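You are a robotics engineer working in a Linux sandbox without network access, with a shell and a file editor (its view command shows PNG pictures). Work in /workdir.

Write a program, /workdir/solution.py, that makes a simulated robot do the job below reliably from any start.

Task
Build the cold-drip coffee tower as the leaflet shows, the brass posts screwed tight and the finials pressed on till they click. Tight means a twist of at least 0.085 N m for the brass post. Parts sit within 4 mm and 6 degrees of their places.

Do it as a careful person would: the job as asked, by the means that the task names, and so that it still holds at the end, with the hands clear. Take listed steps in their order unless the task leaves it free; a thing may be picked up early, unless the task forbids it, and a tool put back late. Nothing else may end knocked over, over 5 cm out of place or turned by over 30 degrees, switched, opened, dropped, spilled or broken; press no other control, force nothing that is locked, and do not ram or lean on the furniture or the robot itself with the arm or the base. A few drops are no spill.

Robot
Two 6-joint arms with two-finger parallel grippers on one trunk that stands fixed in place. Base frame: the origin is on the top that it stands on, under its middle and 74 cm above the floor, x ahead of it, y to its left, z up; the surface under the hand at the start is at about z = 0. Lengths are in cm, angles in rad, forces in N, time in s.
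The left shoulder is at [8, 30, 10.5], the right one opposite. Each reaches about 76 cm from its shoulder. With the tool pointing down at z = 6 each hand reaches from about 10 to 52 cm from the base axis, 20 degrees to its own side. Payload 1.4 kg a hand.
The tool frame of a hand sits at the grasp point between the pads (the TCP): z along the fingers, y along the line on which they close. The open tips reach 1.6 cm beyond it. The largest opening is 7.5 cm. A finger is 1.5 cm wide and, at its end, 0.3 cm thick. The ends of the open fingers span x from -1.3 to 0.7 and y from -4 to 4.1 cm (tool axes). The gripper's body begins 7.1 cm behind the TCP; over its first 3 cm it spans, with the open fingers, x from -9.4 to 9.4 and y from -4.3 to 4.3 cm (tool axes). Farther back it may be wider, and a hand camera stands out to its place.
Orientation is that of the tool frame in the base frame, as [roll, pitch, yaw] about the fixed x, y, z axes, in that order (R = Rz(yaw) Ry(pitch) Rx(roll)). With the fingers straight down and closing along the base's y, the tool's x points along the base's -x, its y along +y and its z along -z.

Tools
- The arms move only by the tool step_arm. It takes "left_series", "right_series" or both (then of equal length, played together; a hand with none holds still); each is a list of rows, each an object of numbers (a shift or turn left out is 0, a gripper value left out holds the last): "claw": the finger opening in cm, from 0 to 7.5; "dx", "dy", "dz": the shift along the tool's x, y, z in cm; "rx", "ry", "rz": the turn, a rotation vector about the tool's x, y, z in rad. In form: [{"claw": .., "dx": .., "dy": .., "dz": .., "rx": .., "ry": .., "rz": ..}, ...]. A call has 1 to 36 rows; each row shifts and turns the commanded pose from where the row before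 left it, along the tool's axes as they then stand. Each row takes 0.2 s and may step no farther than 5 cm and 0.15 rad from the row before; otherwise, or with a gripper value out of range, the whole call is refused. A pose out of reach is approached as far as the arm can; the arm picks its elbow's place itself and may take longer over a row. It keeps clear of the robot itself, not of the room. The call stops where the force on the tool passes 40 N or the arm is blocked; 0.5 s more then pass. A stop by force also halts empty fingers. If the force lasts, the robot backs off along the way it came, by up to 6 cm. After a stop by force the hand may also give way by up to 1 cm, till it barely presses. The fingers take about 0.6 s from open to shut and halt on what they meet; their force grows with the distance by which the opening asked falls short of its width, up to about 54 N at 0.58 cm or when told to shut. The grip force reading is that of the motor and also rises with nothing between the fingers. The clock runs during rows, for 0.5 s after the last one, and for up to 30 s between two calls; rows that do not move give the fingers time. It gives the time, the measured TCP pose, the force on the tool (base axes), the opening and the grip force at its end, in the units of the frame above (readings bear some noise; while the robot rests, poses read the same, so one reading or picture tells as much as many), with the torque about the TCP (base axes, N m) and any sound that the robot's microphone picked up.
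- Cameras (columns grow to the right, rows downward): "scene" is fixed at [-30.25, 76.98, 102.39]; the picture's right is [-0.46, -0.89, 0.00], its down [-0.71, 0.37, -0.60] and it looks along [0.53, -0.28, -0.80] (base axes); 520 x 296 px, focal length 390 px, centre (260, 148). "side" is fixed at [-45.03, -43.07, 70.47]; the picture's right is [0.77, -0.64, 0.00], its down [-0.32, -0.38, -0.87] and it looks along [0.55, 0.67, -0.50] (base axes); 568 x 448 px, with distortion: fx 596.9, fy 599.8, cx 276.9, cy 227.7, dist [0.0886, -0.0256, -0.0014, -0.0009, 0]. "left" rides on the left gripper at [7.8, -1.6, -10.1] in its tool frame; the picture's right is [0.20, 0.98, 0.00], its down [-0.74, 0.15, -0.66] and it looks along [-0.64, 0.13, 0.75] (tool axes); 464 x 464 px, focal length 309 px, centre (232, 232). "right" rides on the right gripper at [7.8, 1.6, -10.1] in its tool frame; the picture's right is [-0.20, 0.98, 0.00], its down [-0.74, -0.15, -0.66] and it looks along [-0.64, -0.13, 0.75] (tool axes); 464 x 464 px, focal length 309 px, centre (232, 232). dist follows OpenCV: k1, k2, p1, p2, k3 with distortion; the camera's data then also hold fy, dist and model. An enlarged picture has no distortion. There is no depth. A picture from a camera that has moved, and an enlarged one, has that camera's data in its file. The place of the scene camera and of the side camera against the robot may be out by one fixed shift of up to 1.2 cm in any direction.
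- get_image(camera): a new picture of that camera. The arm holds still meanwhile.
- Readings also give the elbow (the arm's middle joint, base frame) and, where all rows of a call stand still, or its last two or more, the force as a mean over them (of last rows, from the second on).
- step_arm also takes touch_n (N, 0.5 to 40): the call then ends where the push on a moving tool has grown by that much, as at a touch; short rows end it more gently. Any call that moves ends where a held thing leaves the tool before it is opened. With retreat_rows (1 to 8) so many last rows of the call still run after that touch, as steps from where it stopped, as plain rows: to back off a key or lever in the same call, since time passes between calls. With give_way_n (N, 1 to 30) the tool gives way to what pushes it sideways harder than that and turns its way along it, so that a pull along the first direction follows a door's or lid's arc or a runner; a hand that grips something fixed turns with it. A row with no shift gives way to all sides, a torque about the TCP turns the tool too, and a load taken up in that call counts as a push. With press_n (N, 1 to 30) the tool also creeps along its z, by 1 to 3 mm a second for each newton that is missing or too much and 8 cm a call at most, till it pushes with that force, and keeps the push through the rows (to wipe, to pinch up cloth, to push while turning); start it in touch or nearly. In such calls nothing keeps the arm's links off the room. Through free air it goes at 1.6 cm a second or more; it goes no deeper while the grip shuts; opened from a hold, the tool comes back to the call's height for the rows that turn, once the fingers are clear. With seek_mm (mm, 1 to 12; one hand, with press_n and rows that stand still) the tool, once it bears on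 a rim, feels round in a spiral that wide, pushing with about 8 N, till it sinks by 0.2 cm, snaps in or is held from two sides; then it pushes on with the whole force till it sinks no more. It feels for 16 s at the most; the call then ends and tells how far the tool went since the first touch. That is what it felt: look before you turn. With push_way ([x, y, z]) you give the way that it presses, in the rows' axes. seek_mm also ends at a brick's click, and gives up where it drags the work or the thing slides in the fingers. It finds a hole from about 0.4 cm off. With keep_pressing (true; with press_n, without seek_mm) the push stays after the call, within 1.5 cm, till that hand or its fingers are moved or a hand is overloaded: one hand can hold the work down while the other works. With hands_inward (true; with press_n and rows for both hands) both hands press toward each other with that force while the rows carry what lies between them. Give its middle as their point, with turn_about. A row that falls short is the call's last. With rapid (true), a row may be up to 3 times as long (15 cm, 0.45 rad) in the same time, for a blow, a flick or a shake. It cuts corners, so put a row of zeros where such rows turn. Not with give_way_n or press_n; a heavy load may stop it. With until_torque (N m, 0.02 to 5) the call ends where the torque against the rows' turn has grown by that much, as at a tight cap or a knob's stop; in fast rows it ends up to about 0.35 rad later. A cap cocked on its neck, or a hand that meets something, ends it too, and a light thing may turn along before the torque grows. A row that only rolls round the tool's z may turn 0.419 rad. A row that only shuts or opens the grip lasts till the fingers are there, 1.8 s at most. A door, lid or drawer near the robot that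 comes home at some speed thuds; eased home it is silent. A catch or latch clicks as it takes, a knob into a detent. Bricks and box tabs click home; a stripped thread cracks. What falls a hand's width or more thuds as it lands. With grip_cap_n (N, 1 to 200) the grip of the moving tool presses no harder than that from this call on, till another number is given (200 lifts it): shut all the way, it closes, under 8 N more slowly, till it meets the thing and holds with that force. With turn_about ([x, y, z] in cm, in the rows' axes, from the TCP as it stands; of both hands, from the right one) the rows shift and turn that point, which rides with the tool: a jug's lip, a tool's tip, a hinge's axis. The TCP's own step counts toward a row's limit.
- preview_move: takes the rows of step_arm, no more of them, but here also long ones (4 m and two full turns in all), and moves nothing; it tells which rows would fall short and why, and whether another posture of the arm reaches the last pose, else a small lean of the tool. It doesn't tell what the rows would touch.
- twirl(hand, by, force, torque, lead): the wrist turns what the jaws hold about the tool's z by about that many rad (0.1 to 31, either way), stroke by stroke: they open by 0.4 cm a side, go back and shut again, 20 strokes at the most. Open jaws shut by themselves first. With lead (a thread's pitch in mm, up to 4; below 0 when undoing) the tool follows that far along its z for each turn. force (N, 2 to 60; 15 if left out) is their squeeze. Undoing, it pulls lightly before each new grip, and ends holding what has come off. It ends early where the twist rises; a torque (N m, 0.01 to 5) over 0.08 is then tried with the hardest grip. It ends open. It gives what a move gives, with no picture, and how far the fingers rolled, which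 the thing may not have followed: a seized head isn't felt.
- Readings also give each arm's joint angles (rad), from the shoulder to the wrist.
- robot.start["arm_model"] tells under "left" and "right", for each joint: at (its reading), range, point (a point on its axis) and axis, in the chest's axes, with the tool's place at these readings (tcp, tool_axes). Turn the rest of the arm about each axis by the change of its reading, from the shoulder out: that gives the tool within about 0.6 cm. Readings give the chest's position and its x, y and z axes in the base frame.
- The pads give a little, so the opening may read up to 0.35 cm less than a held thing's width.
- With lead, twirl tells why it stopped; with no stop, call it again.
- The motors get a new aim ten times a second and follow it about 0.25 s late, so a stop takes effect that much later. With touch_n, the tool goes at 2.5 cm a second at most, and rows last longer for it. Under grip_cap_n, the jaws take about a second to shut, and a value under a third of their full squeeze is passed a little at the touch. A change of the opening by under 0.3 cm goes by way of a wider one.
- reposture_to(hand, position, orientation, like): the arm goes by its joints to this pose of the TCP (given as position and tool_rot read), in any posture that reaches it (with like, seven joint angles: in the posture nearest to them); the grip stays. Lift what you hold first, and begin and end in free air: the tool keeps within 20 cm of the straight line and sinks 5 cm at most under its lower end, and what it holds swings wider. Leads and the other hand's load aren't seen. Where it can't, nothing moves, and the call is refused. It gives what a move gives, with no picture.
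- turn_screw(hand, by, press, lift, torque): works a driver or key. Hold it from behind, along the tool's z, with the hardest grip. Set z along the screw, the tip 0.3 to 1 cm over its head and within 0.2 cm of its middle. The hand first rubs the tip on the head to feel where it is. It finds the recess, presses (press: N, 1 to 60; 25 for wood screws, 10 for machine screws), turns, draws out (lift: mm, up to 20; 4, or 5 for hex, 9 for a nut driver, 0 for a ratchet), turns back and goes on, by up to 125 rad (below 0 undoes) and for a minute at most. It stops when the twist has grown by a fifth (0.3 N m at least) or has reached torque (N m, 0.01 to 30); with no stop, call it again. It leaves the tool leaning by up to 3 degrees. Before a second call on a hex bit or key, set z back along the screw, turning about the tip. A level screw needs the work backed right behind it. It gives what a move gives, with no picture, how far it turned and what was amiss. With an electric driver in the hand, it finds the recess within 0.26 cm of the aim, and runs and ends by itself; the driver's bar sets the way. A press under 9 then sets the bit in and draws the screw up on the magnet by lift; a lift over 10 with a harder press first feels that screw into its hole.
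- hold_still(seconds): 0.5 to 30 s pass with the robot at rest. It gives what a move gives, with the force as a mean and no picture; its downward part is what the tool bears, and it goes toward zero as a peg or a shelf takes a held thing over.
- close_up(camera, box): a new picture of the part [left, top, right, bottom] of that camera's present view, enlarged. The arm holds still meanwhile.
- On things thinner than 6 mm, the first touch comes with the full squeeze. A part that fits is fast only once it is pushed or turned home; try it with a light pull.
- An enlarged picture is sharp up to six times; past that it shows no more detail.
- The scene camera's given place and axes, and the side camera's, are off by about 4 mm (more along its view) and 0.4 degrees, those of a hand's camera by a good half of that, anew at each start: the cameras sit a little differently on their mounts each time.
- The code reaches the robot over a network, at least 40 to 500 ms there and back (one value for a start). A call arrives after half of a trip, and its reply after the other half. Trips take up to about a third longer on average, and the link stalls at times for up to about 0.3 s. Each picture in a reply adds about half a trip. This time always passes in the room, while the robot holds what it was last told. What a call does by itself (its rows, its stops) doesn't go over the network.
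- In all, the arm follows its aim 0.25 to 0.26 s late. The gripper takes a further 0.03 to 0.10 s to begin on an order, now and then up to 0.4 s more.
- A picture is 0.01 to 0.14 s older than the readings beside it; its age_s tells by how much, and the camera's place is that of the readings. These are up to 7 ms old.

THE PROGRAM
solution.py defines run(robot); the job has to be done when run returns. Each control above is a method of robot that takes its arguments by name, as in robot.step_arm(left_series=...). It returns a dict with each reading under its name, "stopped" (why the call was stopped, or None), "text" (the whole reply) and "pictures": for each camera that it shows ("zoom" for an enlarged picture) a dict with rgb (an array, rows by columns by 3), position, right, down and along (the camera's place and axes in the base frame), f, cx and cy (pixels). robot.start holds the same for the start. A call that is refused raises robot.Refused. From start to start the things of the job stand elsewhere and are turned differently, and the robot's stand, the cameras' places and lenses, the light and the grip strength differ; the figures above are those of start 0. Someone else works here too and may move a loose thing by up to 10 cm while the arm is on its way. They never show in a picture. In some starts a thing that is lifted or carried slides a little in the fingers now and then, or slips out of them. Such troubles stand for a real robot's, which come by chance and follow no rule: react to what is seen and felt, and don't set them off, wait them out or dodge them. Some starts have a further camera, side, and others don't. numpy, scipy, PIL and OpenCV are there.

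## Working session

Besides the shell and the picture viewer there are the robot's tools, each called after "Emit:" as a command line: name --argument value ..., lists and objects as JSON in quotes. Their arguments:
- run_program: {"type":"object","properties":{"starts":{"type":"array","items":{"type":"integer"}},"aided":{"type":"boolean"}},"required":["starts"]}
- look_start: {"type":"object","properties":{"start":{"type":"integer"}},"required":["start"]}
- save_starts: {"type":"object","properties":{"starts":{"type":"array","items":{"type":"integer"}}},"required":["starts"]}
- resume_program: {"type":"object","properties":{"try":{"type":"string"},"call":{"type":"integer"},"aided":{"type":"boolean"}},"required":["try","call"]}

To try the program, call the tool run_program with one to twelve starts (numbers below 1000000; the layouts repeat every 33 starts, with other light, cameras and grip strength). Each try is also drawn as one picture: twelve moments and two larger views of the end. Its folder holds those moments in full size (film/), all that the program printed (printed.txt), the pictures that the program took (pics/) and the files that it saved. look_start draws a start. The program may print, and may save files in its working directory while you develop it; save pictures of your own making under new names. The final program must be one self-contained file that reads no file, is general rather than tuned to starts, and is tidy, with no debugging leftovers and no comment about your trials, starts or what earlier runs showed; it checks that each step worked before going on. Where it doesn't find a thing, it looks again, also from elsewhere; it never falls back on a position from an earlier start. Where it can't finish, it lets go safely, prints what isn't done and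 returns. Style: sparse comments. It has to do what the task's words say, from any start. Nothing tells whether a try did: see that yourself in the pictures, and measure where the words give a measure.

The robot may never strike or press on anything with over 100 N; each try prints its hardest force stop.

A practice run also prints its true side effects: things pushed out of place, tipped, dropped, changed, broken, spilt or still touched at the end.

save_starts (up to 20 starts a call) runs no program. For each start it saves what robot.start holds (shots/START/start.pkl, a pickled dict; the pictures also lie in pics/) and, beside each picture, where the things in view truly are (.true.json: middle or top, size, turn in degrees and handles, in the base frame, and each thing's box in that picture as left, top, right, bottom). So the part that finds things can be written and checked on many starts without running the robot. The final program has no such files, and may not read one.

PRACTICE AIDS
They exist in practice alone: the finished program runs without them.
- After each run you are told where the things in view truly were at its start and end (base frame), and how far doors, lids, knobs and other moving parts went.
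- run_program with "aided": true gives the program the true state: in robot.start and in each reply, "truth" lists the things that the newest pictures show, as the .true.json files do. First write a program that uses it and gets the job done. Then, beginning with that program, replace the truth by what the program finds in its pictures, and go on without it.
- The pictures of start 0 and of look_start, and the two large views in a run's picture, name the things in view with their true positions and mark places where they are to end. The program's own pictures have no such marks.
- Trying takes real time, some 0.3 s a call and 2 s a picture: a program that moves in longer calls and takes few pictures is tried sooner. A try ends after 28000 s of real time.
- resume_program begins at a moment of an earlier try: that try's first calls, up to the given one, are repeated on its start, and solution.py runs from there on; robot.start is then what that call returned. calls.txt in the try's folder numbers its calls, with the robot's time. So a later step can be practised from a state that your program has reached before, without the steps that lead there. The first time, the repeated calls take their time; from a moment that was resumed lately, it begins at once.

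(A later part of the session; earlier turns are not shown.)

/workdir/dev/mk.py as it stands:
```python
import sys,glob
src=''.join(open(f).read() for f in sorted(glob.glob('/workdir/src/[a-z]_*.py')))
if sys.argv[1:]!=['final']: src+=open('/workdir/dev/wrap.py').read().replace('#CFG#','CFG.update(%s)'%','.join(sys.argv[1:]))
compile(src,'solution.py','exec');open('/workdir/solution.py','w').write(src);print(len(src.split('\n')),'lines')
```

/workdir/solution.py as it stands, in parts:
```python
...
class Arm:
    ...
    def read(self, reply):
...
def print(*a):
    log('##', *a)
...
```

```bash
cd /workdir && sed -n 341,700p src/f_bench.py
```

```text
                line.part.doubts = 0 if line.part.matched else line.part.doubts + 1
        if any(part.matched for part in self.in_rack):
            for part in self.in_rack:
                part.doubts = 0
        wanted = [part for part in self.parts if part.state == 'missing' or any(line.part is part for line in plain) and part.doubts]
        if wanted:
            self.discover(name, picture, wanted, blocks)
        for part in self.known():
            if part.state == 'loose' and part.doubts > 1:
                self.lose(part)
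            elif part.matched and part.kind in BOLTED and not part.parent and not any(other.parent is part for other in known):
                self.find_turn(picture, part, blocks)
            elif part.matched and part.tumbled and part.state == 'loose' and not part.way:
                self.find_ends(picture, part, blocks)
            elif part.matched and part.kind in ALIKE and part.state == 'loose':
                self.identify(picture, part, blocks)
        self.separate()
        return {line.part: line for line in lines}

    def separate(self):
        """Of two parts that seem to be in one another, drops the one that is less sure."""
        parts = [part for part in self.known() if part.state == 'built' or not part.way]
        parts.sort(key=lambda part: (part.state == 'built', part.ray is None, part.matched, RADIUS[part.kind], part in self.in_rack))
        for part, other in itertools.combinations(parts, 2):
            if part.state == 'loose' and part not in self.in_rack and other.overlaps(part.kind, part.pose()):
                self.decoys.append(part.position())
                part.trusted = part.trusted if part.handled or part.ray is not None else None
                self.lose(part)

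    def notice_slide(self, picture, part, blocks):
        """Lets a held part have slid in the fingers if that fits the picture better."""
        def suppose(move, share):
            self.est.x, self.est.P, part.local = x.copy(), P.copy(), move @ local
            part.loosen(share * SLIDE, at(PINCH))

        def fit(move, share):
            suppose(move, share)
            lines = track(self.est, [(picture, part)], self.known(), blocks)
            return sum(line.quality * min(len(line.uv) / (0.7 * expected + 1), 1) for line in lines)

        x, P, local, still = self.est.x, self.est.P, part.local, np.eye(4)
        expected = len(Outline(picture, part, self.all_but([part]), blocks).uv)
        options = [(fit(still, 0) + 0.1, still, 0), (fit(still, 1), still, 1)]
        suppose(still, 0)
        if options[0][0] < 0.85 and expected > 20:
            axis = np.cross(part.relative()[:3, 2], (0, 1, 0))
            sags = [about(PINCH, axis * angle * DEG) for angle in (-7, -3, 3, 7) if part.kind == 'deck']
            options += [(fit(move, 0.5) - 0.03, move, 0.5) for move in slides(picture, part, blocks) + sags]
        suppose(*max(options, key=lambda option: option[0])[1:])

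    def trust(self, part):
        """Takes a part to be where it seems, and the room round it to be free."""
        part.ray, part.trusted = None, part.pose()
        self.known_free += list(part.middle()[:2] + circle(max(RADIUS[part.kind], 4), 8))

    def doubt(self, part):
        if any(other.matched for other in self.in_rack):
            self.in_rack.pop(part, None)
        part.doubts += part.state == 'loose'
        if part.doubts > 1:
            self.lose(part)

    def sure_of(self, camera):
        J = camera.jacobian()[3:]
        return np.trace(J @ self.est.P @ J.T) < (1.5 * DEG) ** 2

    def lose(self, part):
        for member in self.in_rack if part in self.in_rack else [part]:
            member.state, member.doubts, member.sharpest, member.way = 'missing', 0, np.inf, None
            if member.lost():
                member.reset(None, member.trusted, np.zeros(6))
        self.unseen = np.maximum(self.unseen, 1 if part.lost() and part.ray is None else 0.3)

    def discover(self, name, picture, wanted, blocks):
        """Looks for these parts in a picture, and notes which spots of the table it shows."""
        eye, (uv, depth) = picture.camera.position(), picture.project(SPOTS)
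        shown = picture.inside(uv, 12) & (depth > 5) & REACHED
        shown[shown] = unhidden(SPOTS[shown], eye, blocks, 1.0)
        tints = tint(picture.smooth[tuple(uv[shown].astype(int).T[::-1])])
        tints = tints[(np.abs(tints[:, :2] - (0.08, -0.25)) < 0.15).all(1)]
        if len(tints) > 15:
            self.table[name] = np.median(tints, 0)
        if name not in self.table:
            return
        scan, found = Scan(picture, blocks, self.table[name]), []
        for finder in (self.find_rack, self.find_standing, self.find_dropped):
            found += finder(scan, [part for part in wanted if part not in found], blocks)
        for part in found:
            part.matched, part.doubts = True, 0
        if found:
            track(self.est, [(picture, part) for part in found], self.known(), blocks, search=False)
        self.unseen[shown] *= 0.6
        shown &= picture.inside(uv, 3 * picture.focal[0] / np.maximum(depth[:, None], 5))
        shown[shown] = unhidden(SPOTS[shown], eye, blocks, 2.5)
        for part, M in self.all_but([part for part in wanted if part not in found]):
            shown[shown] = ~hidden_by(part.kind, apply(inverse(M), SPOTS[shown]), apply(inverse(M), eye), -1.0)
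        self.unseen[shown] *= np.interp(norm(SPOTS[shown] - eye, axis=1) / picture.focal[0], (0.15, 0.3), (0.12, 1))

    def all_but(self, parts):
        return [(part, part.pose()) for part in self.known() if part not in parts]

    def find_rack(self, scan, wanted, blocks):
        racked = [part for part in self.in_rack if part in wanted]
        members = [self.in_rack[part] for part in racked]
        for M in scan.rack_poses(members) if racked else []:
            lines, M = trial(scan.picture, M, members, self.all_but(wanted), blocks, spread(1.5, 0.03, 0.3, 5))
            if sum(line.quality > 0.6 for line in lines) >= max(0.55 * len(members), 1):
                self.rack.reset(None, M, spread(3, 0.03, 0.2, 5))
                self.rack.state = 'loose'
                for part in racked:
                    part.reset(self.rack, at(self.in_rack[part][1]), spread(0.08, 0.04, 0.6, 0))
                    part.state, part.ray = 'loose', unit(part.middle() - scan.picture.camera.position())
                    if len(racked) > 2:
                        self.trust(part)
                return racked
        return []

    def find_standing(self, scan, wanted, blocks):
        guesses, singles = [], [part for part in wanted if part not in self.in_rack]
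        for kind in {kind for part in singles for kind in ALIKE.get(part.kind, [part.kind])}:
            handled = any(part.handled for part in singles if part.kind == kind)
            poses, sigma = standing(STANDS_AT.get(kind, 0) / (1 + handled)), spread(1.5, 0.6 if handled else 0.03, 0.3, 0)
            guesses += [(kind, sigma, *peak) for peak in peaks(scan.scores(kind, poses), poses, 7 if kind == 'finial' else 4)]
        return self.adopt(scan.picture, guesses, wanted, blocks)

    def find_dropped(self, scan, wanted, blocks):
        flat = [part for part in self.known() + [self.rack] if part.kind in PROPS and part.state != 'missing' and tilt_of(part.pose()) < 0.1]
        props = np.array([(*apply(part.pose(), (x, y, 0))[:2], r, part.position()[2] + top) for part in flat
                          for x, y, _, top, r, *_ in SHAPES[part.kind] if r > 2.3 and part.position()[2] < 3] + [(0, 0, 0, 0)])
        guesses = []
        for part in wanted:
            if part.trusted is None or part in self.in_rack or not (part.lost() or part.fallen()):
                continue
            kind, cells, found = part.kind, REACHED & (norm((SPOTS - part.middle())[:, :2], axis=1) < 32), []
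            topples = kind in CAPS and on_end(part.pose())  # a cap stays on its edge only if it is set there
            for poses in tumbled(kind)[int(topples):] + [standing(0)] * (part.handled and kind != 'deck'):
                seen = peaks(scan.scores(kind, poses, cells), poses, 8)
                found += [(score, M) for score, M in seen if norm(rested(kind, M, props) - M) < 0.9]
                found += [pair for _, M in seen if part.handled for pair in scan.propped(kind, M, props)]
                found += [pair for top in self.ledges(part) for pair in scan.on_deck(kind, poses, top)]
            for other, M in self.all_but(wanted) if part.handled and kind in CAPS else []:
                if RADIUS[other.kind] > 2 and on_end(M) and norm((M[:3, 3] - part.middle())[:2]) < 28:
                    floor = 0 if other.state == 'loose' else FLOORS.get(other.kind)
                    found += scan.leaning(kind, other, floor) if floor is not None else []
            if part.handled and kind == 'deck':
                found += peaks(scan.scores(kind, poses := slanted(10 * DEG, (0, 0, 1.5)), cells), poses, 3)
            if part.handled and self.seat.kind == kind and norm((self.seat.point() - part.middle())[:2]) < 10:
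                found += scan.at_seat(kind, self.seat.pose(), self.seat.entries[-1])
            guesses += [(kind, spread(1.5, 0.4, 3, 6), *pair) for pair in found]
        return self.adopt(scan.picture, guesses, wanted, blocks)

    def ledges(self, part):
        """The top of the tower's highest deck, if the part may have fallen on it."""
        tops = [deck.position() + UP for deck in self.parts if deck.kind == 'deck' and deck.state == 'built']
        return sorted((top for top in tops if part.handled and norm((top - part.middle())[:2]) < 15), key=lambda top: -top[2])[:1]

    def adopt(self, picture, guesses, wanted, blocks):
        """Gives the (kind, uncertainty, score, pose) guesses that hold up to wanted parts. Returns those parts."""
        def fitted(kind, M, sigma):
            others = [(part, N) for part, N in self.all_but(wanted) if part.kind not in GLASSES or norm((N - M)[:3, 3]) > 2.5]
            lines, M = trial(picture, M, [(kind, (0, 0, 0))], others, blocks, sigma)
            return sum(line.quality for line in lines if len(line.uv) > 0.55 * line.whole), M

        sightings, found = [], []
        for kind, sigma, score, peak in guesses:
            quality, M = fitted(kind, peak, sigma)
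            quality -= 0.08 * min(sum(norm(M[:3, 3] - decoy) < 2 for decoy in self.decoys), 2)
            if quality > 0.58 and quality + score > 1.13 or quality > 0.68 and lies(M):
                sightings.append((quality + score + (kind in BOLTED), kind, M, sigma))
        for _, kind, M, sigma in sorted(sightings, key=lambda sighting: -sighting[0]):
            fitting = [part for part in wanted if part not in self.in_rack and kind in ALIKE.get(part.kind, [part.kind])]
            taken = any(part.overlaps(kind, M) for part in self.known() if part not in wanted)
            if fitting and not taken and fitted(kind, M, sigma)[0]:
                part = min(fitting, key=lambda part: norm((part.pose() - M)[:2, 3]) if part.lost() or part.doubts else 12 + (part.kind != kind))
                if part.state == 'missing' or norm((part.pose() - M)[:2, 3]) < 15:
                    part.reset(None, M @ at((0, 0, 0), yaw_of(part.pose())), sigma * [2, 2, 1, 1, 1, 1])
                    part.state, part.sharpest, part.fits, part.way = 'loose', np.inf, {kind: 1e-3}, None
                    part.ray, part.tumbled = unit(part.middle() - picture.camera.position()), part.handled or lies(M)
                    self.relabel(part)
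                    found.append(part)
                    wanted = [other for other in wanted if other is not part]
        return found

    def find_turn(self, picture, part, blocks):
        """Corrects the turn of the bare base by its studs, or that of a deck by its holes."""
        coarseness, base = picture.coarseness(part.middle()), part is self.base
        if coarseness > (0.2 if base else min(0.2, 0.8 * part.sharpest)):
            return
        if (turn := bolt_turn(picture, part, self.all_but([part]), blocks)) is not None:
            if part.sharpest == np.inf or abs(turn) > (1.6 if base else 3) * DEG:
                part.reset(None, part.pose() @ at((0, 0, 0), turn), spread(1, 0.03, 0.3, 0.8 if base else 2.5))
                track(self.est, [(picture, part)], self.known(), blocks, search=False)
            part.sharpest = min(part.sharpest, max(coarseness, 0.06))

    def find_ends(self, picture, part, blocks):
        """Turns a part that has tumbled end for end if it fits the picture better so."""
        def fitted(N):
            lines, N = trial(picture, N, [(part.kind, (0, 0, 0))], self.all_but([part]), blocks, sigma)
            return sum(line.quality for line in lines if len(line.uv) > 0.7 * line.whole), N

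        def turned(share):
            return about(apply(M, UP * HEIGHT[part.kind] * share), np.pi * (M[:3, 0] if on_end(M) else unit(UP - M[2, 2] * M[:3, 2]))) @ M

        M, sigma, sunk = part.pose(), spread(1, 0.3, 2, 3), HEIGHT[part.kind] / 2 - part.middle()[2]
        if on_end(M) and abs(sunk) < 1:
            M, sigma = raised(M, sunk), spread(1, 0.05, 1, 0)
        turnable = part.kind in GLASSES + CAPS if on_end(M) else LYING.get(part.kind) == 90 * DEG
        if not turnable or picture.coarseness(part.middle()) > 0.13 or not (present := fitted(M)[0]):
            return
        if part.kind != 'beaker':
            quality, N = max(map(fitted, map(turned, [0.5] if on_end(M) else [0.39, 0.5, 0.61])), key=lambda pair: pair[0])
            if quality > present + 0.06:
                part.reset(None, N, sigma)
        elif on_end(M) and floor_shows(picture, part.middle(), blocks) == lies(M):
            part.reset(None, turned(0.5), sigma)

    def identify(self, picture, part, blocks):
        """Tells parts that look alike apart, in the sharpest picture so far."""
        coarseness, others = max(picture.coarseness(part.middle()), 0.06), self.all_but([part])
        if coarseness > 0.8 * part.sharpest:
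            return
        fits = {kind: trial(picture, part.pose(), [(kind, (0, 0, 0))], others, blocks)[0] for kind in ALIKE[part.kind]}
        if all(lines and len(lines[0].uv) > 0.7 * lines[0].whole for lines in fits.values()):
            part.sharpest, part.fits = coarseness, {kind: lines[0].quality / coarseness for kind, lines in fits.items()}
            self.relabel(part)

    def relabel(self, part):
        family = [other for other in self.parts if other.kind in ALIKE.get(part.kind, ()) and other.state in ('loose', 'missing')]
        kinds = [other.kind for other in family]
        gains = [[other.fits.get(kind, 0) for kind in kinds] for other in family]
        for other, k in zip(family, linear_sum_assignment(gains, maximize=True)[1] if family else []):
            if other.kind != kinds[k]:
                other.kind = kinds[k]
                other.loosen(spread(0.5, 0, 0, 0))

    def likely(self):
        """How likely a missing part is at each spot of the table."""
        def near(parts, reach):
            around = np.array([part.position()[:2] for part in parts] or [(35, 0)])
            weights = REACHED * (np.exp(-(norm(SPOTS[:, None, :2] - around, axis=2).min(1) / reach) ** 2) + 0.01)
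            return weights / weights.sum()

        weights = sum(near([part], 14) if part.lost() else near(self.known(), 22) for part in self.missing() or [self.base])
        for part in self.known():
            weights *= norm((SPOTS - part.position())[:, :2], axis=1) > RADIUS[part.kind] + 2 * (part in self.in_rack) + 1
        return 200 * weights * self.unseen

    def peek(self, arms, points, weights, farthest=60, ray=None):
        """Takes a hand's camera to where it sees most of the weighted points, though not along the ray, and looks."""
        def gain(arm, space, q, blocks):
            frames = space.frames(q)
            C = frames[6] @ self.cameras[arm.side].relative()
            uv, depth = self.views[arm.side].project(points, C)
            distance = norm(points - C[:3, 3], axis=1)
            shown = self.views[arm.side].inside(uv, 30) & (depth > 13) & (distance < farthest)
            if ray is not None:
                shown &= norm(unit(points - C[:3, 3]) - ray, axis=1) > 0.3
            if blocks is None:
                shown &= uv[:, 1] < 0.62 * self.views[arm.side].size[1]
            else:
                shown[shown] = unhidden(points[shown], C[:3, 3], arm_blocks(arm.side, frames, widths[arm]) + blocks, 0.6)
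            return weights[shown] @ (1.4 - distance[shown] / farthest) / (1 + 0.1 * travel(q, arm.q))

        choices, ground, weights = [], self.ground(), np.ones(len(points)) if weights is None else weights
        high, widths = np.clip(points[:, 2].mean() / 25, 0, 1), {arm: arm.width if arm.load else OPEN for arm in arms}
        for arm in arms:
            space, goals = self.space(arm), []
            for a, r, z, turn, lean in self.rng.uniform((-2, 17, 12, -1.4, -0.1), (2, 36, 30 + 14 * high, 1.4, 0.6 + high / 2), (500, 5)):
                goals.append(space.aim(hand_pose(arm.foot * [1, 1, 0] + rz(a) @ (r, 0, z), a + turn, lean)))
            goals = sorted((q for q in goals if q is not None), key=lambda q: -gain(arm, space, q, None))
            clear = itertools.islice((q for q in goals if space.clearance(q, widths[arm], None, ground) > ROOMY + 0.5), 8)
            blocks = self.other(arm).blocks() + [(block, np.eye(4)) for block in MAST]
            choices += [(gain(arm, space, q, blocks), arm, q) for q in clear]
        for _, arm, q in sorted(choices, key=lambda choice: -choice[0])[:4]:
            try:
                self.go(arm, q, None if arm.load else OPEN)
            except Trouble:
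                continue
            return self.look(arm)
        return {}

    def free_arms(self):
        return [arm for arm in self.arms.values() if not arm.load]

    def view(self, part, farthest, ray=None):
        return self.peek(self.free_arms(), apply(part.pose(), SURFACE[part.kind][::7]), None, farthest, ray)

    def verify(self, part):
        """Looks at a part that was seen only once from other directions, and drops it if it is not there."""
        for _ in range(2):
            if part.state == 'loose' and part.ray is not None:
                self.view(part, 60, part.ray)
        if part.state == 'loose' and part.ray is not None:
            self.decoys.append(part.position())
            self.lose(part)

    def search(self, done, patience=26):
        """Looks from one place after another till done(). Tells whether it came to that."""
        fixed = [name for name in self.cameras if name not in SIDES]
        for attempt in range(patience + 1):
            for part in self.parts:
                self.verify(part)
            if done() or attempt == patience:
                return done()
            tops = [top for part in self.missing() for top in self.ledges(part)]
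            if attempt % 6 == 4:
                self.overview(fixed[(attempt // 6 + 1) % len(fixed)], self.likely())
            elif tops and attempt % 3 == 0:
                self.peek(self.free_arms(), tops[0] + np.c_[circle(5, 12), np.ones(12)], self.rng.random(12) ** 3, 50)
            else:
                self.peek(self.free_arms(), SPOTS, self.likely())

    def survey(self):
        """Finds all the parts and learns the errors of both arms."""
        for arm in self.arms.values():
            self.play(arm, [arm.q - (0, 0.22, 0, 0, 0, 0)], claw=OPEN)
        for name in self.cameras:
            if name not in SIDES and len(self.known()) < 10:
                self.overview(name, REACHED * (SPOTS[:, 0] < 66))
        for arm in self.arms.values():
            self.look(arm)
        for _ in range(2):
            for arm in self.arms.values():
                known, spots = [part.middle() for part in self.known()], self.likely() * bool(self.missing())
                self.peek([arm], np.vstack([SPOTS] + known), np.r_[spots, np.full(len(known), 0.3 if self.sure_of(arm) else 5)], 70)
        self.search(lambda: not self.missing(), 14)
```

```bash
cd /workdir && sed -n 1,330p src/h_job.py
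```

```text
# ---------------------------------------------------------------- the job

class Builder(Bench):
    def __init__(self, robot):
        super().__init__(robot)
        self.setbacks = 0

    def whim(self):
        """A random cost, so that what has failed is tried in another way."""
        return 0.4 * self.setbacks * self.rng.random()

    def built(self, kind):
        return [part for part in self.parts if part.kind == kind and part.state == 'built']

    def holder(self):
        return next((arm for arm in self.arms.values() if arm.load), None)

    def loose(self, kind):
        return [part for part in self.parts if part.kind == kind and part.state == 'loose']

    def nearest_arms(self, part):
        return sorted(self.arms.values(), key=lambda arm: norm(arm.foot - part.position()))

    # -------- planning

    def plan(self, sources, seat):
        """The stations at which a hand takes a part and sets it down: at the seat or, if no one grip serves well, on the table."""
        @functools.cache
        def space(arm, place):
            lifted = [place.parent] if place in sources else [source.parent for source in sources if source.parent.way or fallen]
            return self.space(arm, lifted, True, 0.05)

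        @functools.cache
        def choices(hand, place):
            arm, (lean, grip) = hands[hand]
            yaw = yaw_of((place.parent if place in sources else self.base).pose())
            return {} if place.manner[1] and lean < 0 else stations(space(arm, place), place, grip, yaw + HEADINGS, self.whim)

        def leg(origins, goal):
            options = []
            for hand, (_, (lean, _)) in enumerate(hands):
                extra = 0.5 * ((lean - 22 * DEG) / (25 * DEG)) ** 2 + self.whim()
                for origin in [origin for origin in origins if (fallen or choices(hand, goal)) and choices(hand, origin)]:
                    turns = len(HEADINGS) // 3 if seat.kind == 'deck' and origin.parent and goal.parent else 1
                    options += [(extra, *[[station for k, station in choices(hand, place).items() if k % turns == turn]
                                          for place in (origin, goal)]) for turn in range(turns)]
            return best_pair(options)

        def tight(route):
            return sum(station.tight() for station in route) if route else 9

        def upright():
            best = leg(sources, seat)
            if tight(best) and not (best and seat.kind == 'valve'):
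                ends = [best_of([s for hand in range(len(hands)) for place in places for s in choices(hand, place).values()])
                        for places in (sources, [seat])]
                for place in self.free_places(seat.kind, arms) if all(ends) else []:
                    if tight(best) > tight(ends) and (first := leg(sources, place)) and (second := leg([place], seat)):
                        best = min(best, first + second, key=tight)
            return best

        def raising():
            goals = [seat] if seat.kind == 'valve' else self.standing_places(seat.kind, arms, 6)
            for goal in goals:
                if route := leg(sources, goal):
                    return route
            for place in self.lying_places(seat.kind, arms):
                if (route := leg(sources, place)) and any(leg([place], goal) for goal in goals):
                    return route
            return None

        arms, fallen = self.nearest_arms(sources[0].parent), sources[0].tilt > 0
        low = fallen or norm(sources[0].slant) > 0.5 and seat.kind in LYING
        hands = list(itertools.product(arms, ([] if fallen else grips_of(seat.kind)) + (lying_grips(seat.kind) if low else [])))
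        return raising() if fallen else upright()

    def free_spots(self, radius, arms):
        """Spots of the table that are clear within that radius, those first that suit these arms best."""
        space = self.space(arms[0], alone=True)
        spots = SPOTS[REACHED] * [1, 1, 0]
        room = np.array([(norm((space.points - spot)[:, :2], axis=1) - space.radii)[space.points[:, 2] < 20].min() for spot in spots])
        inside = (spots[:, :2] @ space.fence[:, :2].T + space.fence[:, 2]).max(1) < 2 - radius
        cost = sum(((norm((spots - arm.foot)[:, :2], axis=1) - 30) / 12) ** 2 for arm in arms) - np.minimum(room - radius, 7) / 2
        return [spots[k] for k in np.argsort(cost) if inside[k] and room[k] > radius + 2][:14]

    def free_places(self, kind, arms, tilt=0.0):
        return [Place(kind, None, spot, open_way(kind), tilt) for spot in self.free_spots(RADIUS[kind], arms)]

    def standing_places(self, kind, arms, count):
        """Where a part can be stood up. A squat one rights itself from a tilt."""
        tilts = np.array([0, 12, 25, 35] if kind in ('filter', *CAPS) else [0, 12, 25] if kind == 'finial' else [0]) * DEG
        return [place for tilt in tilts for arm in arms for place in self.free_places(kind, [arm], tilt)[:count]]

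    def lying_places(self, kind, arms):
        spots = [spot for arm in arms for spot in self.free_spots(max(HEIGHT[kind] / 2, RADIUS[kind]), [arm])[:6]]
        return [Place(kind, None, spot - rz(yaw) @ (HEIGHT[kind] / 2, 0, 0), open_way(kind), LYING[kind], yaw)
                for spot in spots for yaw in HEADINGS[::5]]

    def access(self, part, coming=()):
        """0 if a hand can take the part well with these further points in the way, 1 if barely, 2 if not at all."""
        place, grade = place_of(part), 2
        spaces = [self.space(arm, [part], True, 0.05, coming) for arm in self.nearest_arms(part)]
        for (_, grip), space in itertools.product(sorted(grips_of(part.kind), key=lambda grip: abs(grip[0] - 28 * DEG)), spaces):
            if best := best_of(stations(space, place, grip, HEADINGS[::2], float).values()):
                grade = int(best.tight())
            if grade == 0:
                break
        return grade

    def plan_delivery(self, arm, place):
        grip, yaw = inverse(arm.load.relative()), yaw_of(self.base.pose())
        headings = yaw + (heading_of(grip) + np.arange(3) * 120 * DEG if place.kind == 'deck' and place.parent else HEADINGS)
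        return best_of(stations(self.space(arm, alone=True, spare=0.03), place, grip, headings, self.whim).values())

    # -------- taking

    def approach(self, station, postures=()):
        """Takes the hand over the station, with the other arm out of the way of these postures too."""
        arm = station.arm
        postures = [*np.linspace(arm.q, station.top, 4), station.way[0][1], *postures]
        self.make_way(self.other(arm), np.vstack([station.space.body(q) for q in postures]))
        self.go(arm, station.top, None if arm.load else station.place.opening)

    def rise(self, station):
        """Lifts the hand out of the column over a place."""
        arm, place = station.arm, station.place
        done = place.floor + (arm.pose() - station.poses[0])[2, 3]
        pivot = station.point + UP * done
        space = self.space(arm, spare=0.0)
        for top in np.arange(place.top - done, 0.3, -1.0):
            way = space.column(arm.pose(), pivot, np.linspace(0, top, int(top) + 2)[1:], place.plumb - done - 0.3)
            if way:
                self.follow(arm, [pose for pose, _ in way], step=2.0)
                return

    def reach_round(self, planned, postures=()):
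        """Brings the open fingers round the part, and makes sure on the way that it is still where it was thought."""
        arm, kind, part = planned.arm, planned.place.kind, planned.place.parent
        over = apply(part.pose(), SURFACE[kind])[:, 2].max() - apply(planned.poses[0], TIPS)[:, 2].min() + 1.0
        height = planned.place.top + 0.1
        self.approach(planned, postures)
        try:
            for stop in [over, -1] if planned.place.top > over + 2.5 else [-1]:
                self.look(arm)
                if not part.matched:
                    self.doubt(part)
                    raise Trouble(f'the {kind} is not where it was')
                place = place_of(part, planned.place.manner)
                station = Station(self.space(arm, [part], spare=0.015), place, planned.heading, planned.grip)
                if (part.kind != kind or part.fallen() != (planned.place.tilt > 0) or norm(station.point - planned.point) > 1.5
                        or station.rooms.min() < -0.1):
                    raise Trouble(f'the {kind} has to be taken in another way')
                poses = [station.pose_at(h) for h in [*station.heights[::-1], stop] if max(stop, 0) <= h < height]
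                self.follow(arm, poses, step=1.8, rest=1)
                if norm((arm.pose() - poses[-1])[:3, 3]) > 0.3:
                    self.follow(arm, poses[-1:], rest=1)
                height = stop
        except Trouble:
            self.rise(planned)
            raise

    def take(self, station):
        arm, place, part = station.arm, station.place, station.place.parent
        self.reach_round(station)
        self.claw(arm, 0, 25 if part.kind in GLASSES else 200)
        if not -0.5 < arm.width - GRIPS[part.kind][1] < 0.35:
            self.claw(arm, place.opening)
            self.rise(station)
            self.doubt(part)
            raise Trouble(f'the fingers missed the {part.kind}')
        if part.kind == 'deck' and 1 < part.position()[2] < 2:
            self.rests.append(np.c_[part.position()[:2] + np.vstack([circle(r, 12) for r in (1.5, 3.5, 5.5)]), np.ones(36)])
            part.homes = [Place(part.kind, None, part.position(), place.way)]
        self.in_rack.pop(part, None)
        part.attach(arm)
        axis = part.relative()[:3, 2]
        skew = np.arcsin(abs(axis[1])) * (abs(axis[1]) > 0.1)  # the pads square it up
        part.local = about(np.array(PINCH), skew * unit(np.cross(axis, axis * [1, 0, 1]))) @ part.local
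        part.loosen([0.07 + skew, 0.3, 0.07, *[1 * DEG + 0.2 * skew] * 3], at(PINCH))
        middle = apply(part.relative(), station.grip[:3, 3] * [0, 0, 1])
        if part.kind != 'deck':
            self.est.measure(part.motion_against(arm, arm.pose() @ at(middle))[1:2], [-middle[1]], [0.05])
        arm.load, part.state, part.width, part.way, part.handled = part, 'held', arm.width, None, True
        self.rise(station)

    # -------- setting down

    def hold_pose(self, station, height, shift=(0, 0, 0)):
        """The pose of the tool at which its load is at that height over the place, shifted by (x, y, turn)."""
        place, grip, heading = station.place, inverse(station.arm.load.relative()), station.heading
        if place.kind == 'deck' and place.parent:
            heading += wrap(yaw_of(self.base.pose()) - heading + heading_of(grip), 120 * DEG)
        return place.holding(place.point() + rz(heading) @ (*shift[:2], height), heading + shift[2], grip)

    def height_over(self, station):
        """The height of the load over the place, with what the arm bends under a push."""
        return (station.arm.load.position() - station.place.point())[2] + 0.02 * max(station.arm.force[2] - 3, 0)

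    def look_closely(self, arm, part, place):
        radius = RADIUS[part.kind] + 1.5
        ring = np.c_[circle(radius, 8), np.zeros(8)]
        return self.look(arm, np.vstack([ring + part.position() + UP * min(HEIGHT[part.kind], 4), ring + place.point()]))

    def line_up(self, station, height, shift):
        arm, part = station.arm, station.arm.load
        for attempt in range(4):
            self.follow(arm, [self.hold_pose(station, height, shift)], step=1.0, rest=1)
            self.look_closely(arm, part, station.place)
            self.see_load(arm)
            wanted = self.hold_pose(station, height, shift) @ part.relative()
            points = np.c_[BOLTS, np.zeros(3)] if part.kind == 'deck' else np.zeros((1, 3))
            miss = norm((apply(wanted, points) - apply(part.pose(), points))[:, :2], axis=1).max()
            allowed = 0.07 + 0.02 * attempt + 0.04 * (len(points) > 1) if station.place.parent else 0.4
            if miss < allowed and tilt_of(inverse(wanted) @ part.pose()) < 1.5 * DEG:
                return

    def see_load(self, arm):
        if not arm.load.matched:
            arm.load.loosen(SLIDE, at(PINCH))
            self.look(arm)
            if not arm.load.matched:
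                raise Trouble(f'the {arm.load.kind} is not seen in the fingers')

    def lower(self, station, floor, shift):
        """Lowers the load in short steps till it bears on something. Tells whether it got down to that height."""
        arm, goal = station.arm, self.height_over(station)
        while goal > floor - 0.2 and not self.clicked:
            near = any(goal - 1.0 < z < goal + 0.5 for z in station.place.entries + [floor])
            goal = max(goal - (0.35 if near else 0.8), floor - 0.2)
            self.follow(arm, [self.hold_pose(station, goal, shift)], step=0.5, free=False, rest=1)
            if arm.force[2] > TOUCH or self.height_over(station) > goal + LAG:
                break
        return self.clicked or self.height_over(station) < floor + 0.4

    def twist(self, station, shift):
        """Turns the load to and fro while it bears lightly, so that it finds its hole."""
        height = self.height_over(station) - 0.3
        poses = [self.hold_pose(station, height, shift + turn * UP) for turn in (0, -0.1, -0.2, -0.1, 0, 0.1, 0.2, 0.1, 0)]
        self.follow(station.arm, poses, step=1.0, turn=0.08, free=False, rest=1)

    def insert(self, station):
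        kind, entries, floor = station.place.kind, station.place.entries, station.place.floor
        for entry, below in zip(entries, [entry + HOVER for entry in entries[1:]] + [floor]):
            for shift in SHIFTS * (1, 1, kind == 'deck') + (BEYOND.get(kind, 0), 0, 0):
                self.line_up(station, entry + HOVER, shift)
                if self.lower(station, below, shift):
                    break
                if RADIUS[kind] < 1:
                    self.twist(station, shift)
                    if self.lower(station, below, shift):
                        break
                self.look(station.arm)
            else:
                raise Trouble(f'the {kind} does not go in')

    def press_home(self, arm):
        """Pushes the load straight down, harder and harder, till it clicks."""
        for force in range(10, 34, 4):
            if not self.clicked and norm(arm.force) < 28:
                self.play(arm, [pushing(arm.q, arm.frames(), arm.load.position(), force)], step=8, free=False, rest=2)
        if not self.clicked:
            raise Trouble('the finial did not click')

    def bring_down(self, station):
        arm, place = station.arm, station.place
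        above = [pose for pose, height in zip(station.poses, station.heights) if height > place.plumb + 0.01]
        self.follow(arm, above[::-1], step=1.8)
        if place.parent:
            self.insert(station)
        else:
            self.line_up(station, HOVER + 0.3, SHIFTS[0])
            self.lower(station, -0.05, SHIFTS[0])
        if place.kind == 'finial' and place.parent:
            self.press_home(arm)
        if arm.force[2] > TOUCH:
            self.follow(arm, [self.hold_pose(station, self.height_over(station) - 0.05)], step=0.5, free=False, rest=1)

    def set_down(self, station):
        arm, place, part = station.arm, station.place, station.arm.load
        self.approach(station)
        tower = [other for other, line in self.look(arm).items() if other.state == 'built' and len(line.uv) > 30]
        if place.parent and tower and not any(other.matched for other in tower):
            self.find_tower(arm)
            raise Trouble('the tower is not where it was')
        self.see_load(arm)
        station = Station(self.space(arm, spare=0.01), place, station.heading, inverse(part.relative()))
        if station.rooms.min() < -0.1 or place.parent and self.holds_badly(arm):
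            raise Trouble(f'the {part.kind} has to be set down in another way')
        self.clicked = False
        try:
            self.bring_down(station)
        except Trouble:
            if not (self.clicked and arm.load):
                self.rise(station)
                raise
        M = part.pose()
        self.claw(arm, place.opening)
        arm.load, part.state = None, 'loose'
        if place.parent:
            self.base.loosen(spread(0.03, 0, 0, 0.2))
            part.way = place.way
            self.suppose_seated(part, place)
        elif place.yaw is not None:
            part.reset(None, frame(M[:3, :3], station.point), spread(1, 0.05, 0.5, 6))
        else:
            part.reset(None, at(place.offset, yaw_of(M)), spread(0.2 + place.tilt, 0.03, 0.3, 1.5))
        part.trusted = part.pose()
        self.rise(station)
        return part

    def holds_badly(self, arm):
        """Tells whether the load has slid so far that it is better taken anew."""
        return apply(inverse(arm.load.relative()), PINCH)[2] > GRIPS[arm.load.kind][0] + 2.1 and arm.load.kind != 'valve'

    def suppose_seated(self, part, place, doubt=1):
        yaw = yaw_of(inverse(place.parent.pose()) @ part.pose())
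        part.reset(place.parent, at(place.offset, yaw), doubt * spread(0.15, 0.35, 2.5, 1))

    def find_tower(self, arm):
        self.base.loosen(spread(4, 0, 0, 8))
        for _ in range(3):
            self.look(arm)
            if self.base.matched:
                return
            self.peek([arm], apply(self.base.pose(), SURFACE['base'][::7]), None, 60)

    def confirm(self, arm, part, place):
        """Checks by sight that a part sits in its place, unless nothing of it can be seen."""
```

```bash
cd /workdir && sed -n 331,700p src/h_job.py
```

```text
        misses = 0
        for attempt in range(6):
            if attempt:
                self.suppose_seated(part, place, 1 + misses // 2)
                lines = self.view(part, 45)
            else:
                lines = self.look(arm)
            if part in lines:
                miss, tilt = part.relative()[:3, 3] - place.offset, tilt_of(part.relative()) * max(RADIUS[part.kind], 2) ** 0.5
                if lines[part].quality > 0.55 and norm(miss[:2]) < 0.36 and -0.4 < miss[2] < 0.33 and tilt < 5.5 * DEG:
                    return
                misses += 1
            if misses > 3 or misses > 1 and attempt == 5:
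                part.state = 'loose'
                if not part.matched:
                    self.lose(part)
                raise Trouble(f'the {part.kind} does not sit in its place')
        self.suppose_seated(part, place)

    def settle(self, part, place, slack_):
        """Takes into the estimate that a part rests in its place."""
        M = part.relative()
        miss = np.r_[M[:3, 3] - place.offset, np.cross(UP, M[:3, 2])[:2]]
        G = part.motion_against(place.parent, place.parent.pose() @ at(M[:3, 3]))[:5]
        self.est.measure(G, -miss, spread(slack_, 0.05, 0.4, 0)[:5])

    # -------- screwing

    def plan_strokes(self, post):
        """The station from which the post can be turned farthest, and the headings of a stroke."""
        best, least, place = None, np.inf, place_of(post)
        for arm in self.arms.values():
            space, point = self.space(arm, [post], True), place.point()
            for lean in LEANS[(LEANS >= 0) & (LEANS < 0.6)]:
                run, grip, extra = [], grip_of('brass', lean), 1.5 * lean + self.whim() + norm((point - arm.foot)[:2]) / 50
                for heading in bearing(arm.side, point) + np.arange(120, -121, -10) * DEG if extra - 3.6 < least else []:
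                    q = space.aim(at(point, heading) @ grip)
                    run = run + [heading] if q is not None and slack(q) > 0.1 and space.clearance(q, place.opening) > 0.8 else []
                    cost = extra - min(len(run) * 10 * DEG, 3.6)
                    if len(run) > 4 and cost < least:
                        start = best_of([Station(space, place, h, grip, point, 0.3 * (run[0] - h)) for h in run[::2]])
                        if start:
                            best, least = (start, np.array(run)), cost
        if not best:
            raise Trouble('no way to turn the brass post')
        return best

    def tighten(self, post):
        """Turns the post stroke by stroke till it stands firm against a steady twist. Returns the arm that did it."""
        def heading():
            return sweep.mean() + wrap(heading_of(arm.pose()) - sweep.mean())

        def turn_to(goal, sink=0.0, **options):
            headings = np.linspace(heading(), goal, int(abs(goal - heading()) / 0.15) + 2)[1:]
            return self.follow(arm, [at(place.point() - UP * sink, h) @ station.grip for h in headings], 4, 0.135, **options)

        def screw_to(goal, **options):
            """Returns the twist with which the post resists at the end, or infinity if that stopped the hand."""
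            before = heading()
            stopped = turn_to(goal, 0.12, free=False, **options)
            post.turned += before - heading()
            return np.inf if stopped else arm.torque[2] + np.cross(arm.position() - place.point(), arm.force)[2] / 100

        station, sweep = self.plan_strokes(post)
        arm, place, limit, resists, firm = station.arm, station.place, 0.13, False, 0
        self.reach_round(station, [q for h in sweep[::3] if (q := station.space.aim(at(place.point(), h) @ station.grip)) is not None])
        try:
            for _ in range(int(45 / np.ptp(sweep)) + 6):
                if not resists or heading() - sweep[-1] < 0.4:
                    turn_to(min(sweep[0], sweep[-1] + 1.2) if resists else sweep[0])
                self.claw(arm, 0, 200)
                if arm.width < 1.2:
                    raise Trouble('the fingers missed the brass post')
                if resists:  # the joints' friction can also stop a stroke
                    resists = np.median([screw_to(h, rest=2) for h in heading() - 0.05 * np.arange(1, 5)]) > FIRM
                    firm, limit = firm + resists, min(limit + 0.04, 0.25)
                    if resists and post.turned > 17 or firm > 3:
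                        return arm
                resists = resists or screw_to(sweep[-1], until_torque=limit) > 0.9 * FIRM
                self.claw(arm, place.opening)
            raise Trouble('the brass post does not get tight')
        finally:
            if arm.width < place.opening - 0.5:
                self.claw(arm, place.opening)
            turn_to(station.heading)
            self.rise(station)

    # -------- pushing

    def ways_out(self, part, space):
        """The level directions in which a part is free to slide, those first that lead to room within good reach."""
        M, costs = part.pose(), []
        beside = space.points[:, 2] > apply(M, SURFACE[part.kind])[:, 2].min() + 0.4
        for way in np.c_[circle(1, 24), np.zeros(24)]:
            gaps = [(HULL[part.kind].distance(apply(inverse(M), space.points - length * way)) - space.radii)[beside].min()
                    for length in range(1, SHOVE + 2)]
            end = (part.middle() + SHOVE * way)[:2]
            if min(gaps) > -0.25:
                beyond = max((space.fence @ (*end, 1)).max() + 4, 0)
                costs.append((((norm(end - space.arm.foot[:2]) - 32) / 10) ** 2 + beyond - min(gaps[-2], 4) + self.whim(), way))
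        return [way for _, way in sorted(costs, key=lambda pair: pair[0])]

    def pushes(self, part):
        """Yields ways to push a part with shut fingers: the space, the column down to the part and the direction."""
        bottom = np.r_[part.middle()[:2], apply(part.pose(), SURFACE[part.kind])[:, 2].min().clip(0)]
        for arm in self.nearest_arms(part):
            space, others = self.space(arm, alone=True), self.space(arm, [part], True)
            choices = self.ways_out(part, others), (0.6, 1.8), np.array([20, 40, 0, 56, -20]) * DEG, np.array([0, -40, 40, -80, 80]) * DEG
            for way, z, lean, turn in itertools.product(*choices):
                M = hand_pose(bottom + UP * z, bearing(arm.side, bottom) + turn, lean) @ at(-np.mean(TIPS, 0))
                for back in np.arange(1.5, 9, 0.7) if bottom[2] + z < part.middle()[2] + 0.2 else []:
                    poses = [at((length - back) * way) @ M for length in range(SHOVE + 1)]
                    if space.allows(poses[0]):
                        column = space.column(poses[0], poses[0][:3, 3], np.linspace(0, CRUISE + ROOMY, 7), 1)
                        if column and all(space.allows(pose) for pose, _ in column) and all(map(others.allows, poses)):
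                            yield space, column, way
                        break

    def push(self, part, space, column, way):
        arm, before, (poses, postures) = space.arm, part.middle(), zip(*column)
        self.make_way(self.other(arm), np.vstack([space.body(q) for q in [*np.linspace(arm.q, postures[-1], 4), postures[0]]]))
        self.go(arm, postures[-1], SHUT)
        self.look(arm)
        if not part.matched or norm(part.middle() - before) > 0.6:
            return
        try:
            self.follow(arm, poses[::-1], step=1.8, rest=1)
            self.follow(arm, [at(SHOVE * way) @ poses[0]], step=0.5, free=False, touch_n=20)
        finally:
            part.handled, part.trusted = True, at((before + SHOVE * way) * [1, 1, 0])
            self.in_rack.pop(part, None)
            self.lose(part)
            self.follow(arm, [pose for pose in poses if pose[2, 3] > arm.position()[2] - 0.8], step=1.8)

    # -------- the steps

    def put_aside(self, arm):
        kind = arm.load.kind
        standing_up, laid_down = self.standing_places(kind, [arm], 14), self.lying_places(kind, [arm]) if kind in LYING else []
        for place in laid_down + standing_up if kind == 'valve' else arm.load.homes + standing_up + laid_down:
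            if station := self.plan_delivery(arm, place):
                return self.set_down(station)
        raise Trouble(f'no place to put the {kind} down')

    def carry(self, parts, place):
        """Takes one of the parts for the place. Tells whether it is now in the hand; if not, it was set down on the way there."""
        route = self.plan([place_of(part) for part in parts], place)
        if not route and self.daring:
            route = self.plan([source for part in parts for source in awkward_places(part)], place)
        if not route:
            self.daring = min(self.daring + 1, 4)
            self.view(parts[0], 45)
            raise Stuck(f'no way to carry the {place.kind}')
        start, end = route[:2]
        self.take(start)
        if end.place.parent:
            return True
        self.set_down(self.plan_delivery(start.arm, end.place) or end)
        return False

    def move_off(self, part, arm):
        for place in self.free_places(part.kind, [arm])[:1]:
            self.carry([part], place)

    def clear_behind(self, seat):
        """Brings parts forward that could not be reached well once the seat is filled."""
        coming = [seat.point() + SURFACE[seat.kind]]
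        for part in self.parts:
            if part.movable() and 0 < self.access(part, coming) > self.access(part):
                self.move_off(part, self.nearest_arms(self.base)[0])

    def make_room(self, part):
        """Pushes a part into the open, or carries off one of the things that stand nearest to it."""
        if self.setbacks % 3 != 2 and (push := next(self.pushes(part), None)):
            return self.push(part, *push)
        tree = KDTree(apply(part.pose(), SURFACE[part.kind]))
        gaps = {other: tree.query(apply(other.pose(), SURFACE[other.kind]))[0].min() for other in self.parts if other.movable()}
        near = sorted((other for other, gap in gaps.items() if other is not part and gap < 9), key=gaps.get)
        for other in near[self.setbacks % 2:][:1]:
            self.move_off(other, self.nearest_arms(other)[0])

    def find(self, kind):
        self.search(lambda: not any(part.lost() and part.kind == kind for part in self.parts), 10)
        if not self.search(lambda: self.loose(kind)):
            self.setbacks += 4
            raise Trouble(f'the {kind} is not found')
        return self.loose(kind)

    def fetch(self, seat):
        """Gets a part for the seat into a hand that can set it there."""
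        for _ in range(5):
            parts = self.find(seat.kind)
            groups = [[part] for part in parts if part.fallen()] + [[part for part in parts if not part.fallen()]]
            groups = [group for group in groups if group]
            parts = [part for part in parts if part.way] or groups[self.setbacks // 4 % len(groups)]
            try:
                if self.carry(parts, seat):
                    return
            except Stuck:
                if self.daring > 2 and len(groups) == 1:
                    self.make_room(parts[0])
                raise
        raise Trouble(f'no way to carry the {seat.kind}')

    def bring(self, seat):
        """Sets a part of the right kind on the seat. Returns it and the arm that did it."""
        if self.holder() and self.holder().load.kind != seat.kind:
            self.put_aside(self.holder())
        if not self.holder():
            for part in self.find(seat.kind):
                gap = norm(part.position() - seat.pose()[:3, 3])
                if gap < 3.5 and not part.way and not part.fallen():  # it fell into its seat
                    part.way = seat.way
                    if gap < 0.6 and part.kind != 'finial':
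                        part.state = 'built'
                        self.suppose_seated(part, seat)
                        return part, self.nearest_arms(part)[0]
            if self.setbacks < 4:
                self.clear_behind(seat)
            self.fetch(seat)
        arm = self.holder()
        station = self.plan_delivery(arm, seat)
        if not station or self.holds_badly(arm) or self.setbacks % 4 == 3 and seat.kind != 'valve':
            self.put_aside(arm)
            raise Trouble(f'the {seat.kind} has to be taken anew')
        part = self.set_down(station)
        part.state = 'built'
        return part, arm

    def fit(self, seat):
        """Carries out one step of the leaflet, with new attempts where something goes wrong."""
        self.seat, self.setbacks, self.daring, part = seat, 0, 0, None
        while True:
            try:
                if not part or part.state != 'built':
                    part, arm = self.bring(seat)
                if part.kind != 'finial' and part.turned < 6:
                    self.confirm(arm, part, seat)
                if part.kind != 'brass':
                    return self.settle(part, seat, 0.1)
                part.reset(self.base, at(seat.offset), spread(0.05, 0.2, 1, 0))
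                arm = self.tighten(part)
                part.reset(self.base, at(seat.offset - UP * THREAD), spread(0.02, 0.05, 0.4, 0))
                self.base.loosen(spread(0.1, 0, 0, 1))
                return self.look(arm)
            except Trouble as trouble:
                self.setbacks += 1
                if self.setbacks > 15:
                    raise
                print(f'{trouble}; trying again')

    def inward(self, parent, z, play):
        """The shift that brings a seat towards the tower's axis, so that the offsets of stacked parts do not add up."""
        shift = (self.base.position() - apply(parent.pose(), UP * z)) * [1, 1, 0]
        return min(norm(shift), play) * unit(shift) @ parent.pose()[:3, :3]

    def seat_for(self, kind):
        """The next free seat for that kind of part."""
        if kind == 'brass':
            seats = [Place(kind, self.base, (*xy, 2.4 + THREAD)) for xy in BOLTS]
        elif kind == 'deck':
            seats = [Place(kind, self.base, (0, 0, 21.4 if self.built(kind) else 11.6))]
        else:
            below, z = RESTS_ON[kind]
            parents = sorted(self.built(below), key=lambda part: -part.position()[2])
            seats = [Place(kind, parent, UP * z + self.inward(parent, z, PLAY.get(kind, 0)))
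                     for parent in (parents if kind in ('black', 'finial') else parents[:1])]
        seats = [seat for seat in seats if all(norm(part.position() - seat.point()) > 2 for part in self.built(kind))]
        return max(seats, key=lambda seat: norm((seat.point() - self.nearest_arms(self.base)[0].foot)[:2]))

    def find_studs(self):
        for _ in range(6):
            if self.base.sharpest < 0.11:
                self.base.state = 'built'
                return
            if not self.search(lambda: self.base.state != 'missing'):
                break
            self.peek(self.arms.values(), np.c_[circle(6, 6), np.zeros(6)] + self.base.middle(), None, 36)
        raise Trouble('the studs of the base are not seen')

    def leave(self):
        """Lets go of whatever is held and takes both hands away from the tower."""
        for arm in self.arms.values():
            with contextlib.suppress(Trouble):
                if arm.load:
                    self.put_aside(arm)
            with contextlib.suppress(Trouble):
                self.make_way(arm, self.base.position() + np.array([(*p, z) for p in circle(8, 12) for z in range(0, 33, 4)]))


RESTS_ON = {
    'beaker': ('base', 1.25), 'collar': ('beaker', 6.7), 'narrow': ('deck', -0.55), 'filter': ('narrow', 1.8),
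    'spreader': ('narrow', 5.9), 'black': ('brass', 10.2), 'finial': ('black', 9.8), 'wide': ('deck', -0.62),
    'valve': ('wide', 0.3), 'lid': ('wide', 6.5),
}
PLAY = dict.fromkeys(('collar', 'narrow', 'spreader', 'wide', 'lid'), 0.07)
LEAFLET = [*['brass'] * 3, 'beaker', 'collar', 'deck', 'narrow', 'filter', 'spreader', *['black'] * 3, 'deck', *['finial'] * 3,
           'wide', 'valve', 'lid']


def run(robot):
    builder, steps = Builder(robot), list(LEAFLET)
    try:
        builder.survey()
        builder.find_studs()
        while steps:
            builder.fit(builder.seat_for(steps[0]))
            steps.pop(0)
    except Exception as trouble:
        print(f'Stopped: {trouble}. Not done: {", ".join(steps)}.')
    builder.leave()
```

```bash
cd /workdir && python dev/mk.py final && awk 'length>130{print FILENAME":"FNR": "length}' src/*.py | wc -l; awk 'length>135{print FILENAME":"FNR": "length": "$0}' src/*.py; python -m pyflakes solution.py 2>&1 | head; python - <<'E'
import ast,re,collections
s=open('/workdir/solution.py').read()
t=ast.parse(s)
names=collections.Counter(re.findall(r'[A-Za-z_][A-Za-z_0-9]*',s))
for n in ast.walk(t):
    if isinstance(n,(ast.FunctionDef,ast.ClassDef)) and names[n.name]<2: print('unused',n.name)
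for n in t.body:
    if isinstance(n,ast.Assign):
        for x in ast.walk(n.targets[0]):
            if isinstance(x,ast.Name) and names[x.id]<2: print('unused',x.id)
print([l.strip()[:110] for l in s.split('\n') if '#' in l and '----' not in l])
E
```

```text
2622 lines
28
src/a_geom.py:263: 137: RACK = [(kind, (x, y, 0.8)) for kind, y in (('brass', -2.8), ('black', 2.8)) for x in (-8.75, -3.25, 2.25)] + [('valve', (8.75, 0, 1.1))]
src/a_geom.py:280: 140:     'rack': [solid(0, 0.8, 3.4, xy=(x, y)) for x in (-8.75, -3.25, 2.25, 8.75) for y in (-2.8, 2.8)] + [solid(0.8, 2.8, 1.2, xy=(8.75, 0))],
src/d_see.py:164: 143:             found += [self.best_near(kind, at(middle * [1, 1, 0]) @ M @ at(-half * UP), 3) for M in slanted(tilt, (x, 0, z), int(2.2 * x + 8))]
src/f_bench.py:467: 141:         flat = [part for part in self.known() + [self.rack] if part.kind in PROPS and part.state != 'missing' and tilt_of(part.pose()) < 0.1]
src/f_bench.py:514: 144:                 part = min(fitting, key=lambda part: norm((part.pose() - M)[:2, 3]) if part.lost() or part.doubts else 12 + (part.kind != kind))
src/f_bench.py:542: 138:             return about(apply(M, UP * HEIGHT[part.kind] * share), np.pi * (M[:3, 0] if on_end(M) else unit(UP - M[2, 2] * M[:3, 2]))) @ M
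src/f_bench.py:608: 138:             for a, r, z, turn, lean in self.rng.uniform((-2, 17, 12, -1.4, -0.1), (2, 36, 30 + 14 * high, 1.4, 0.6 + high / 2), (500, 5)):
src/g_grip.py:54: 137:             grips.append((lean, inverse(rest) @ at((x - apply(M, PINCH)[0], 0, max(0.4 * z, z - 1.2) - apply(M, TIPS)[:, 2].min())) @ M))
src/g_grip.py:68: 136:         self.kind, self.parent, self.offset, self.tilt, self.yaw, self.manner = kind, parent, np.array(offset, float), tilt, yaw, manner
src/h_job.py:438: 138:             choices = self.ways_out(part, others), (0.6, 1.8), np.array([20, 40, 0, 56, -20]) * DEG, np.array([0, -40, 40, -80, 80]) * DEG
python3.13: No module named pyflakes
['offset += 0.4 * (light[:, 4:] - light[:, :-4]) / (light[:, 4:] + light[:, :-4])  # blur lets the brighter side', 'through = GLASSES if isinstance(part.parent, Arm) or 0.5 < tilt_of(self.M) < 1 else ()  # if it is held or lea', "if part.kind == 'collar':  # black on black hardly shows", "# joint offsets, shift and tilt of the foot, and the bend of four joints under the hand's weight", 'self.refused = []  # postures at which the robot would not go on, for fear of meeting itself', "# log(red / green), log(blue / green) and log(green), each against the table's: the mean and the spread", 'self.ray = None  # the one direction from which it has been seen so far', 'self.trusted = None  # where it last was for sure', "FLOORS = {'base': 0, 'beaker': 2.39, 'narrow': 12.6, 'wide': 22.4}  # the level round these in the tower", "if part.kind == 'base':  # a stud is greyer than the wood on both sides of it", 'self.seat = None  # the one that is being filled', 'self.daring = 0  # how much of the safety margins is given up because no way was found', 'if lines is None:  # a stretched arm may still be swaying', 'topples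 = kind in CAPS and on_end(part.pose())  # a cap stays on its edge only if it is set there', "# the height of the fingertips over the part's bottom, and its width between them", '# heights over the seat: where the part enters something, where it is let go, where it is free; and how far th', '# how far from its bottom a lying part is held', '# how a part is taken: how far off its waist, at what skew, and how much wider than it the fingers open', "FIRM = 0.16  # N m: the twist that is asked for, and the joints' friction on top of it", '# where a part is tried, one after the other: ahead of its seat, to the left of it, and turned', '# how much too far ahead these appear in the fingers', "if kind != 'filter' or -85 * DEG < lean + tilt < 125 * DEG:  # else the fingers meet its disc", 'slant = np.zeros(3)  # the turn from upright of a part that leans on something', 'skew = np.arcsin(abs(axis[1])) * (abs(axis[1]) > 0.1)  # the pads square it up', "if resists:  # the joints' friction can also stop a stroke", 'if gap < 3.5 and not part.way and not part.fallen():  # it fell into its seat']
```

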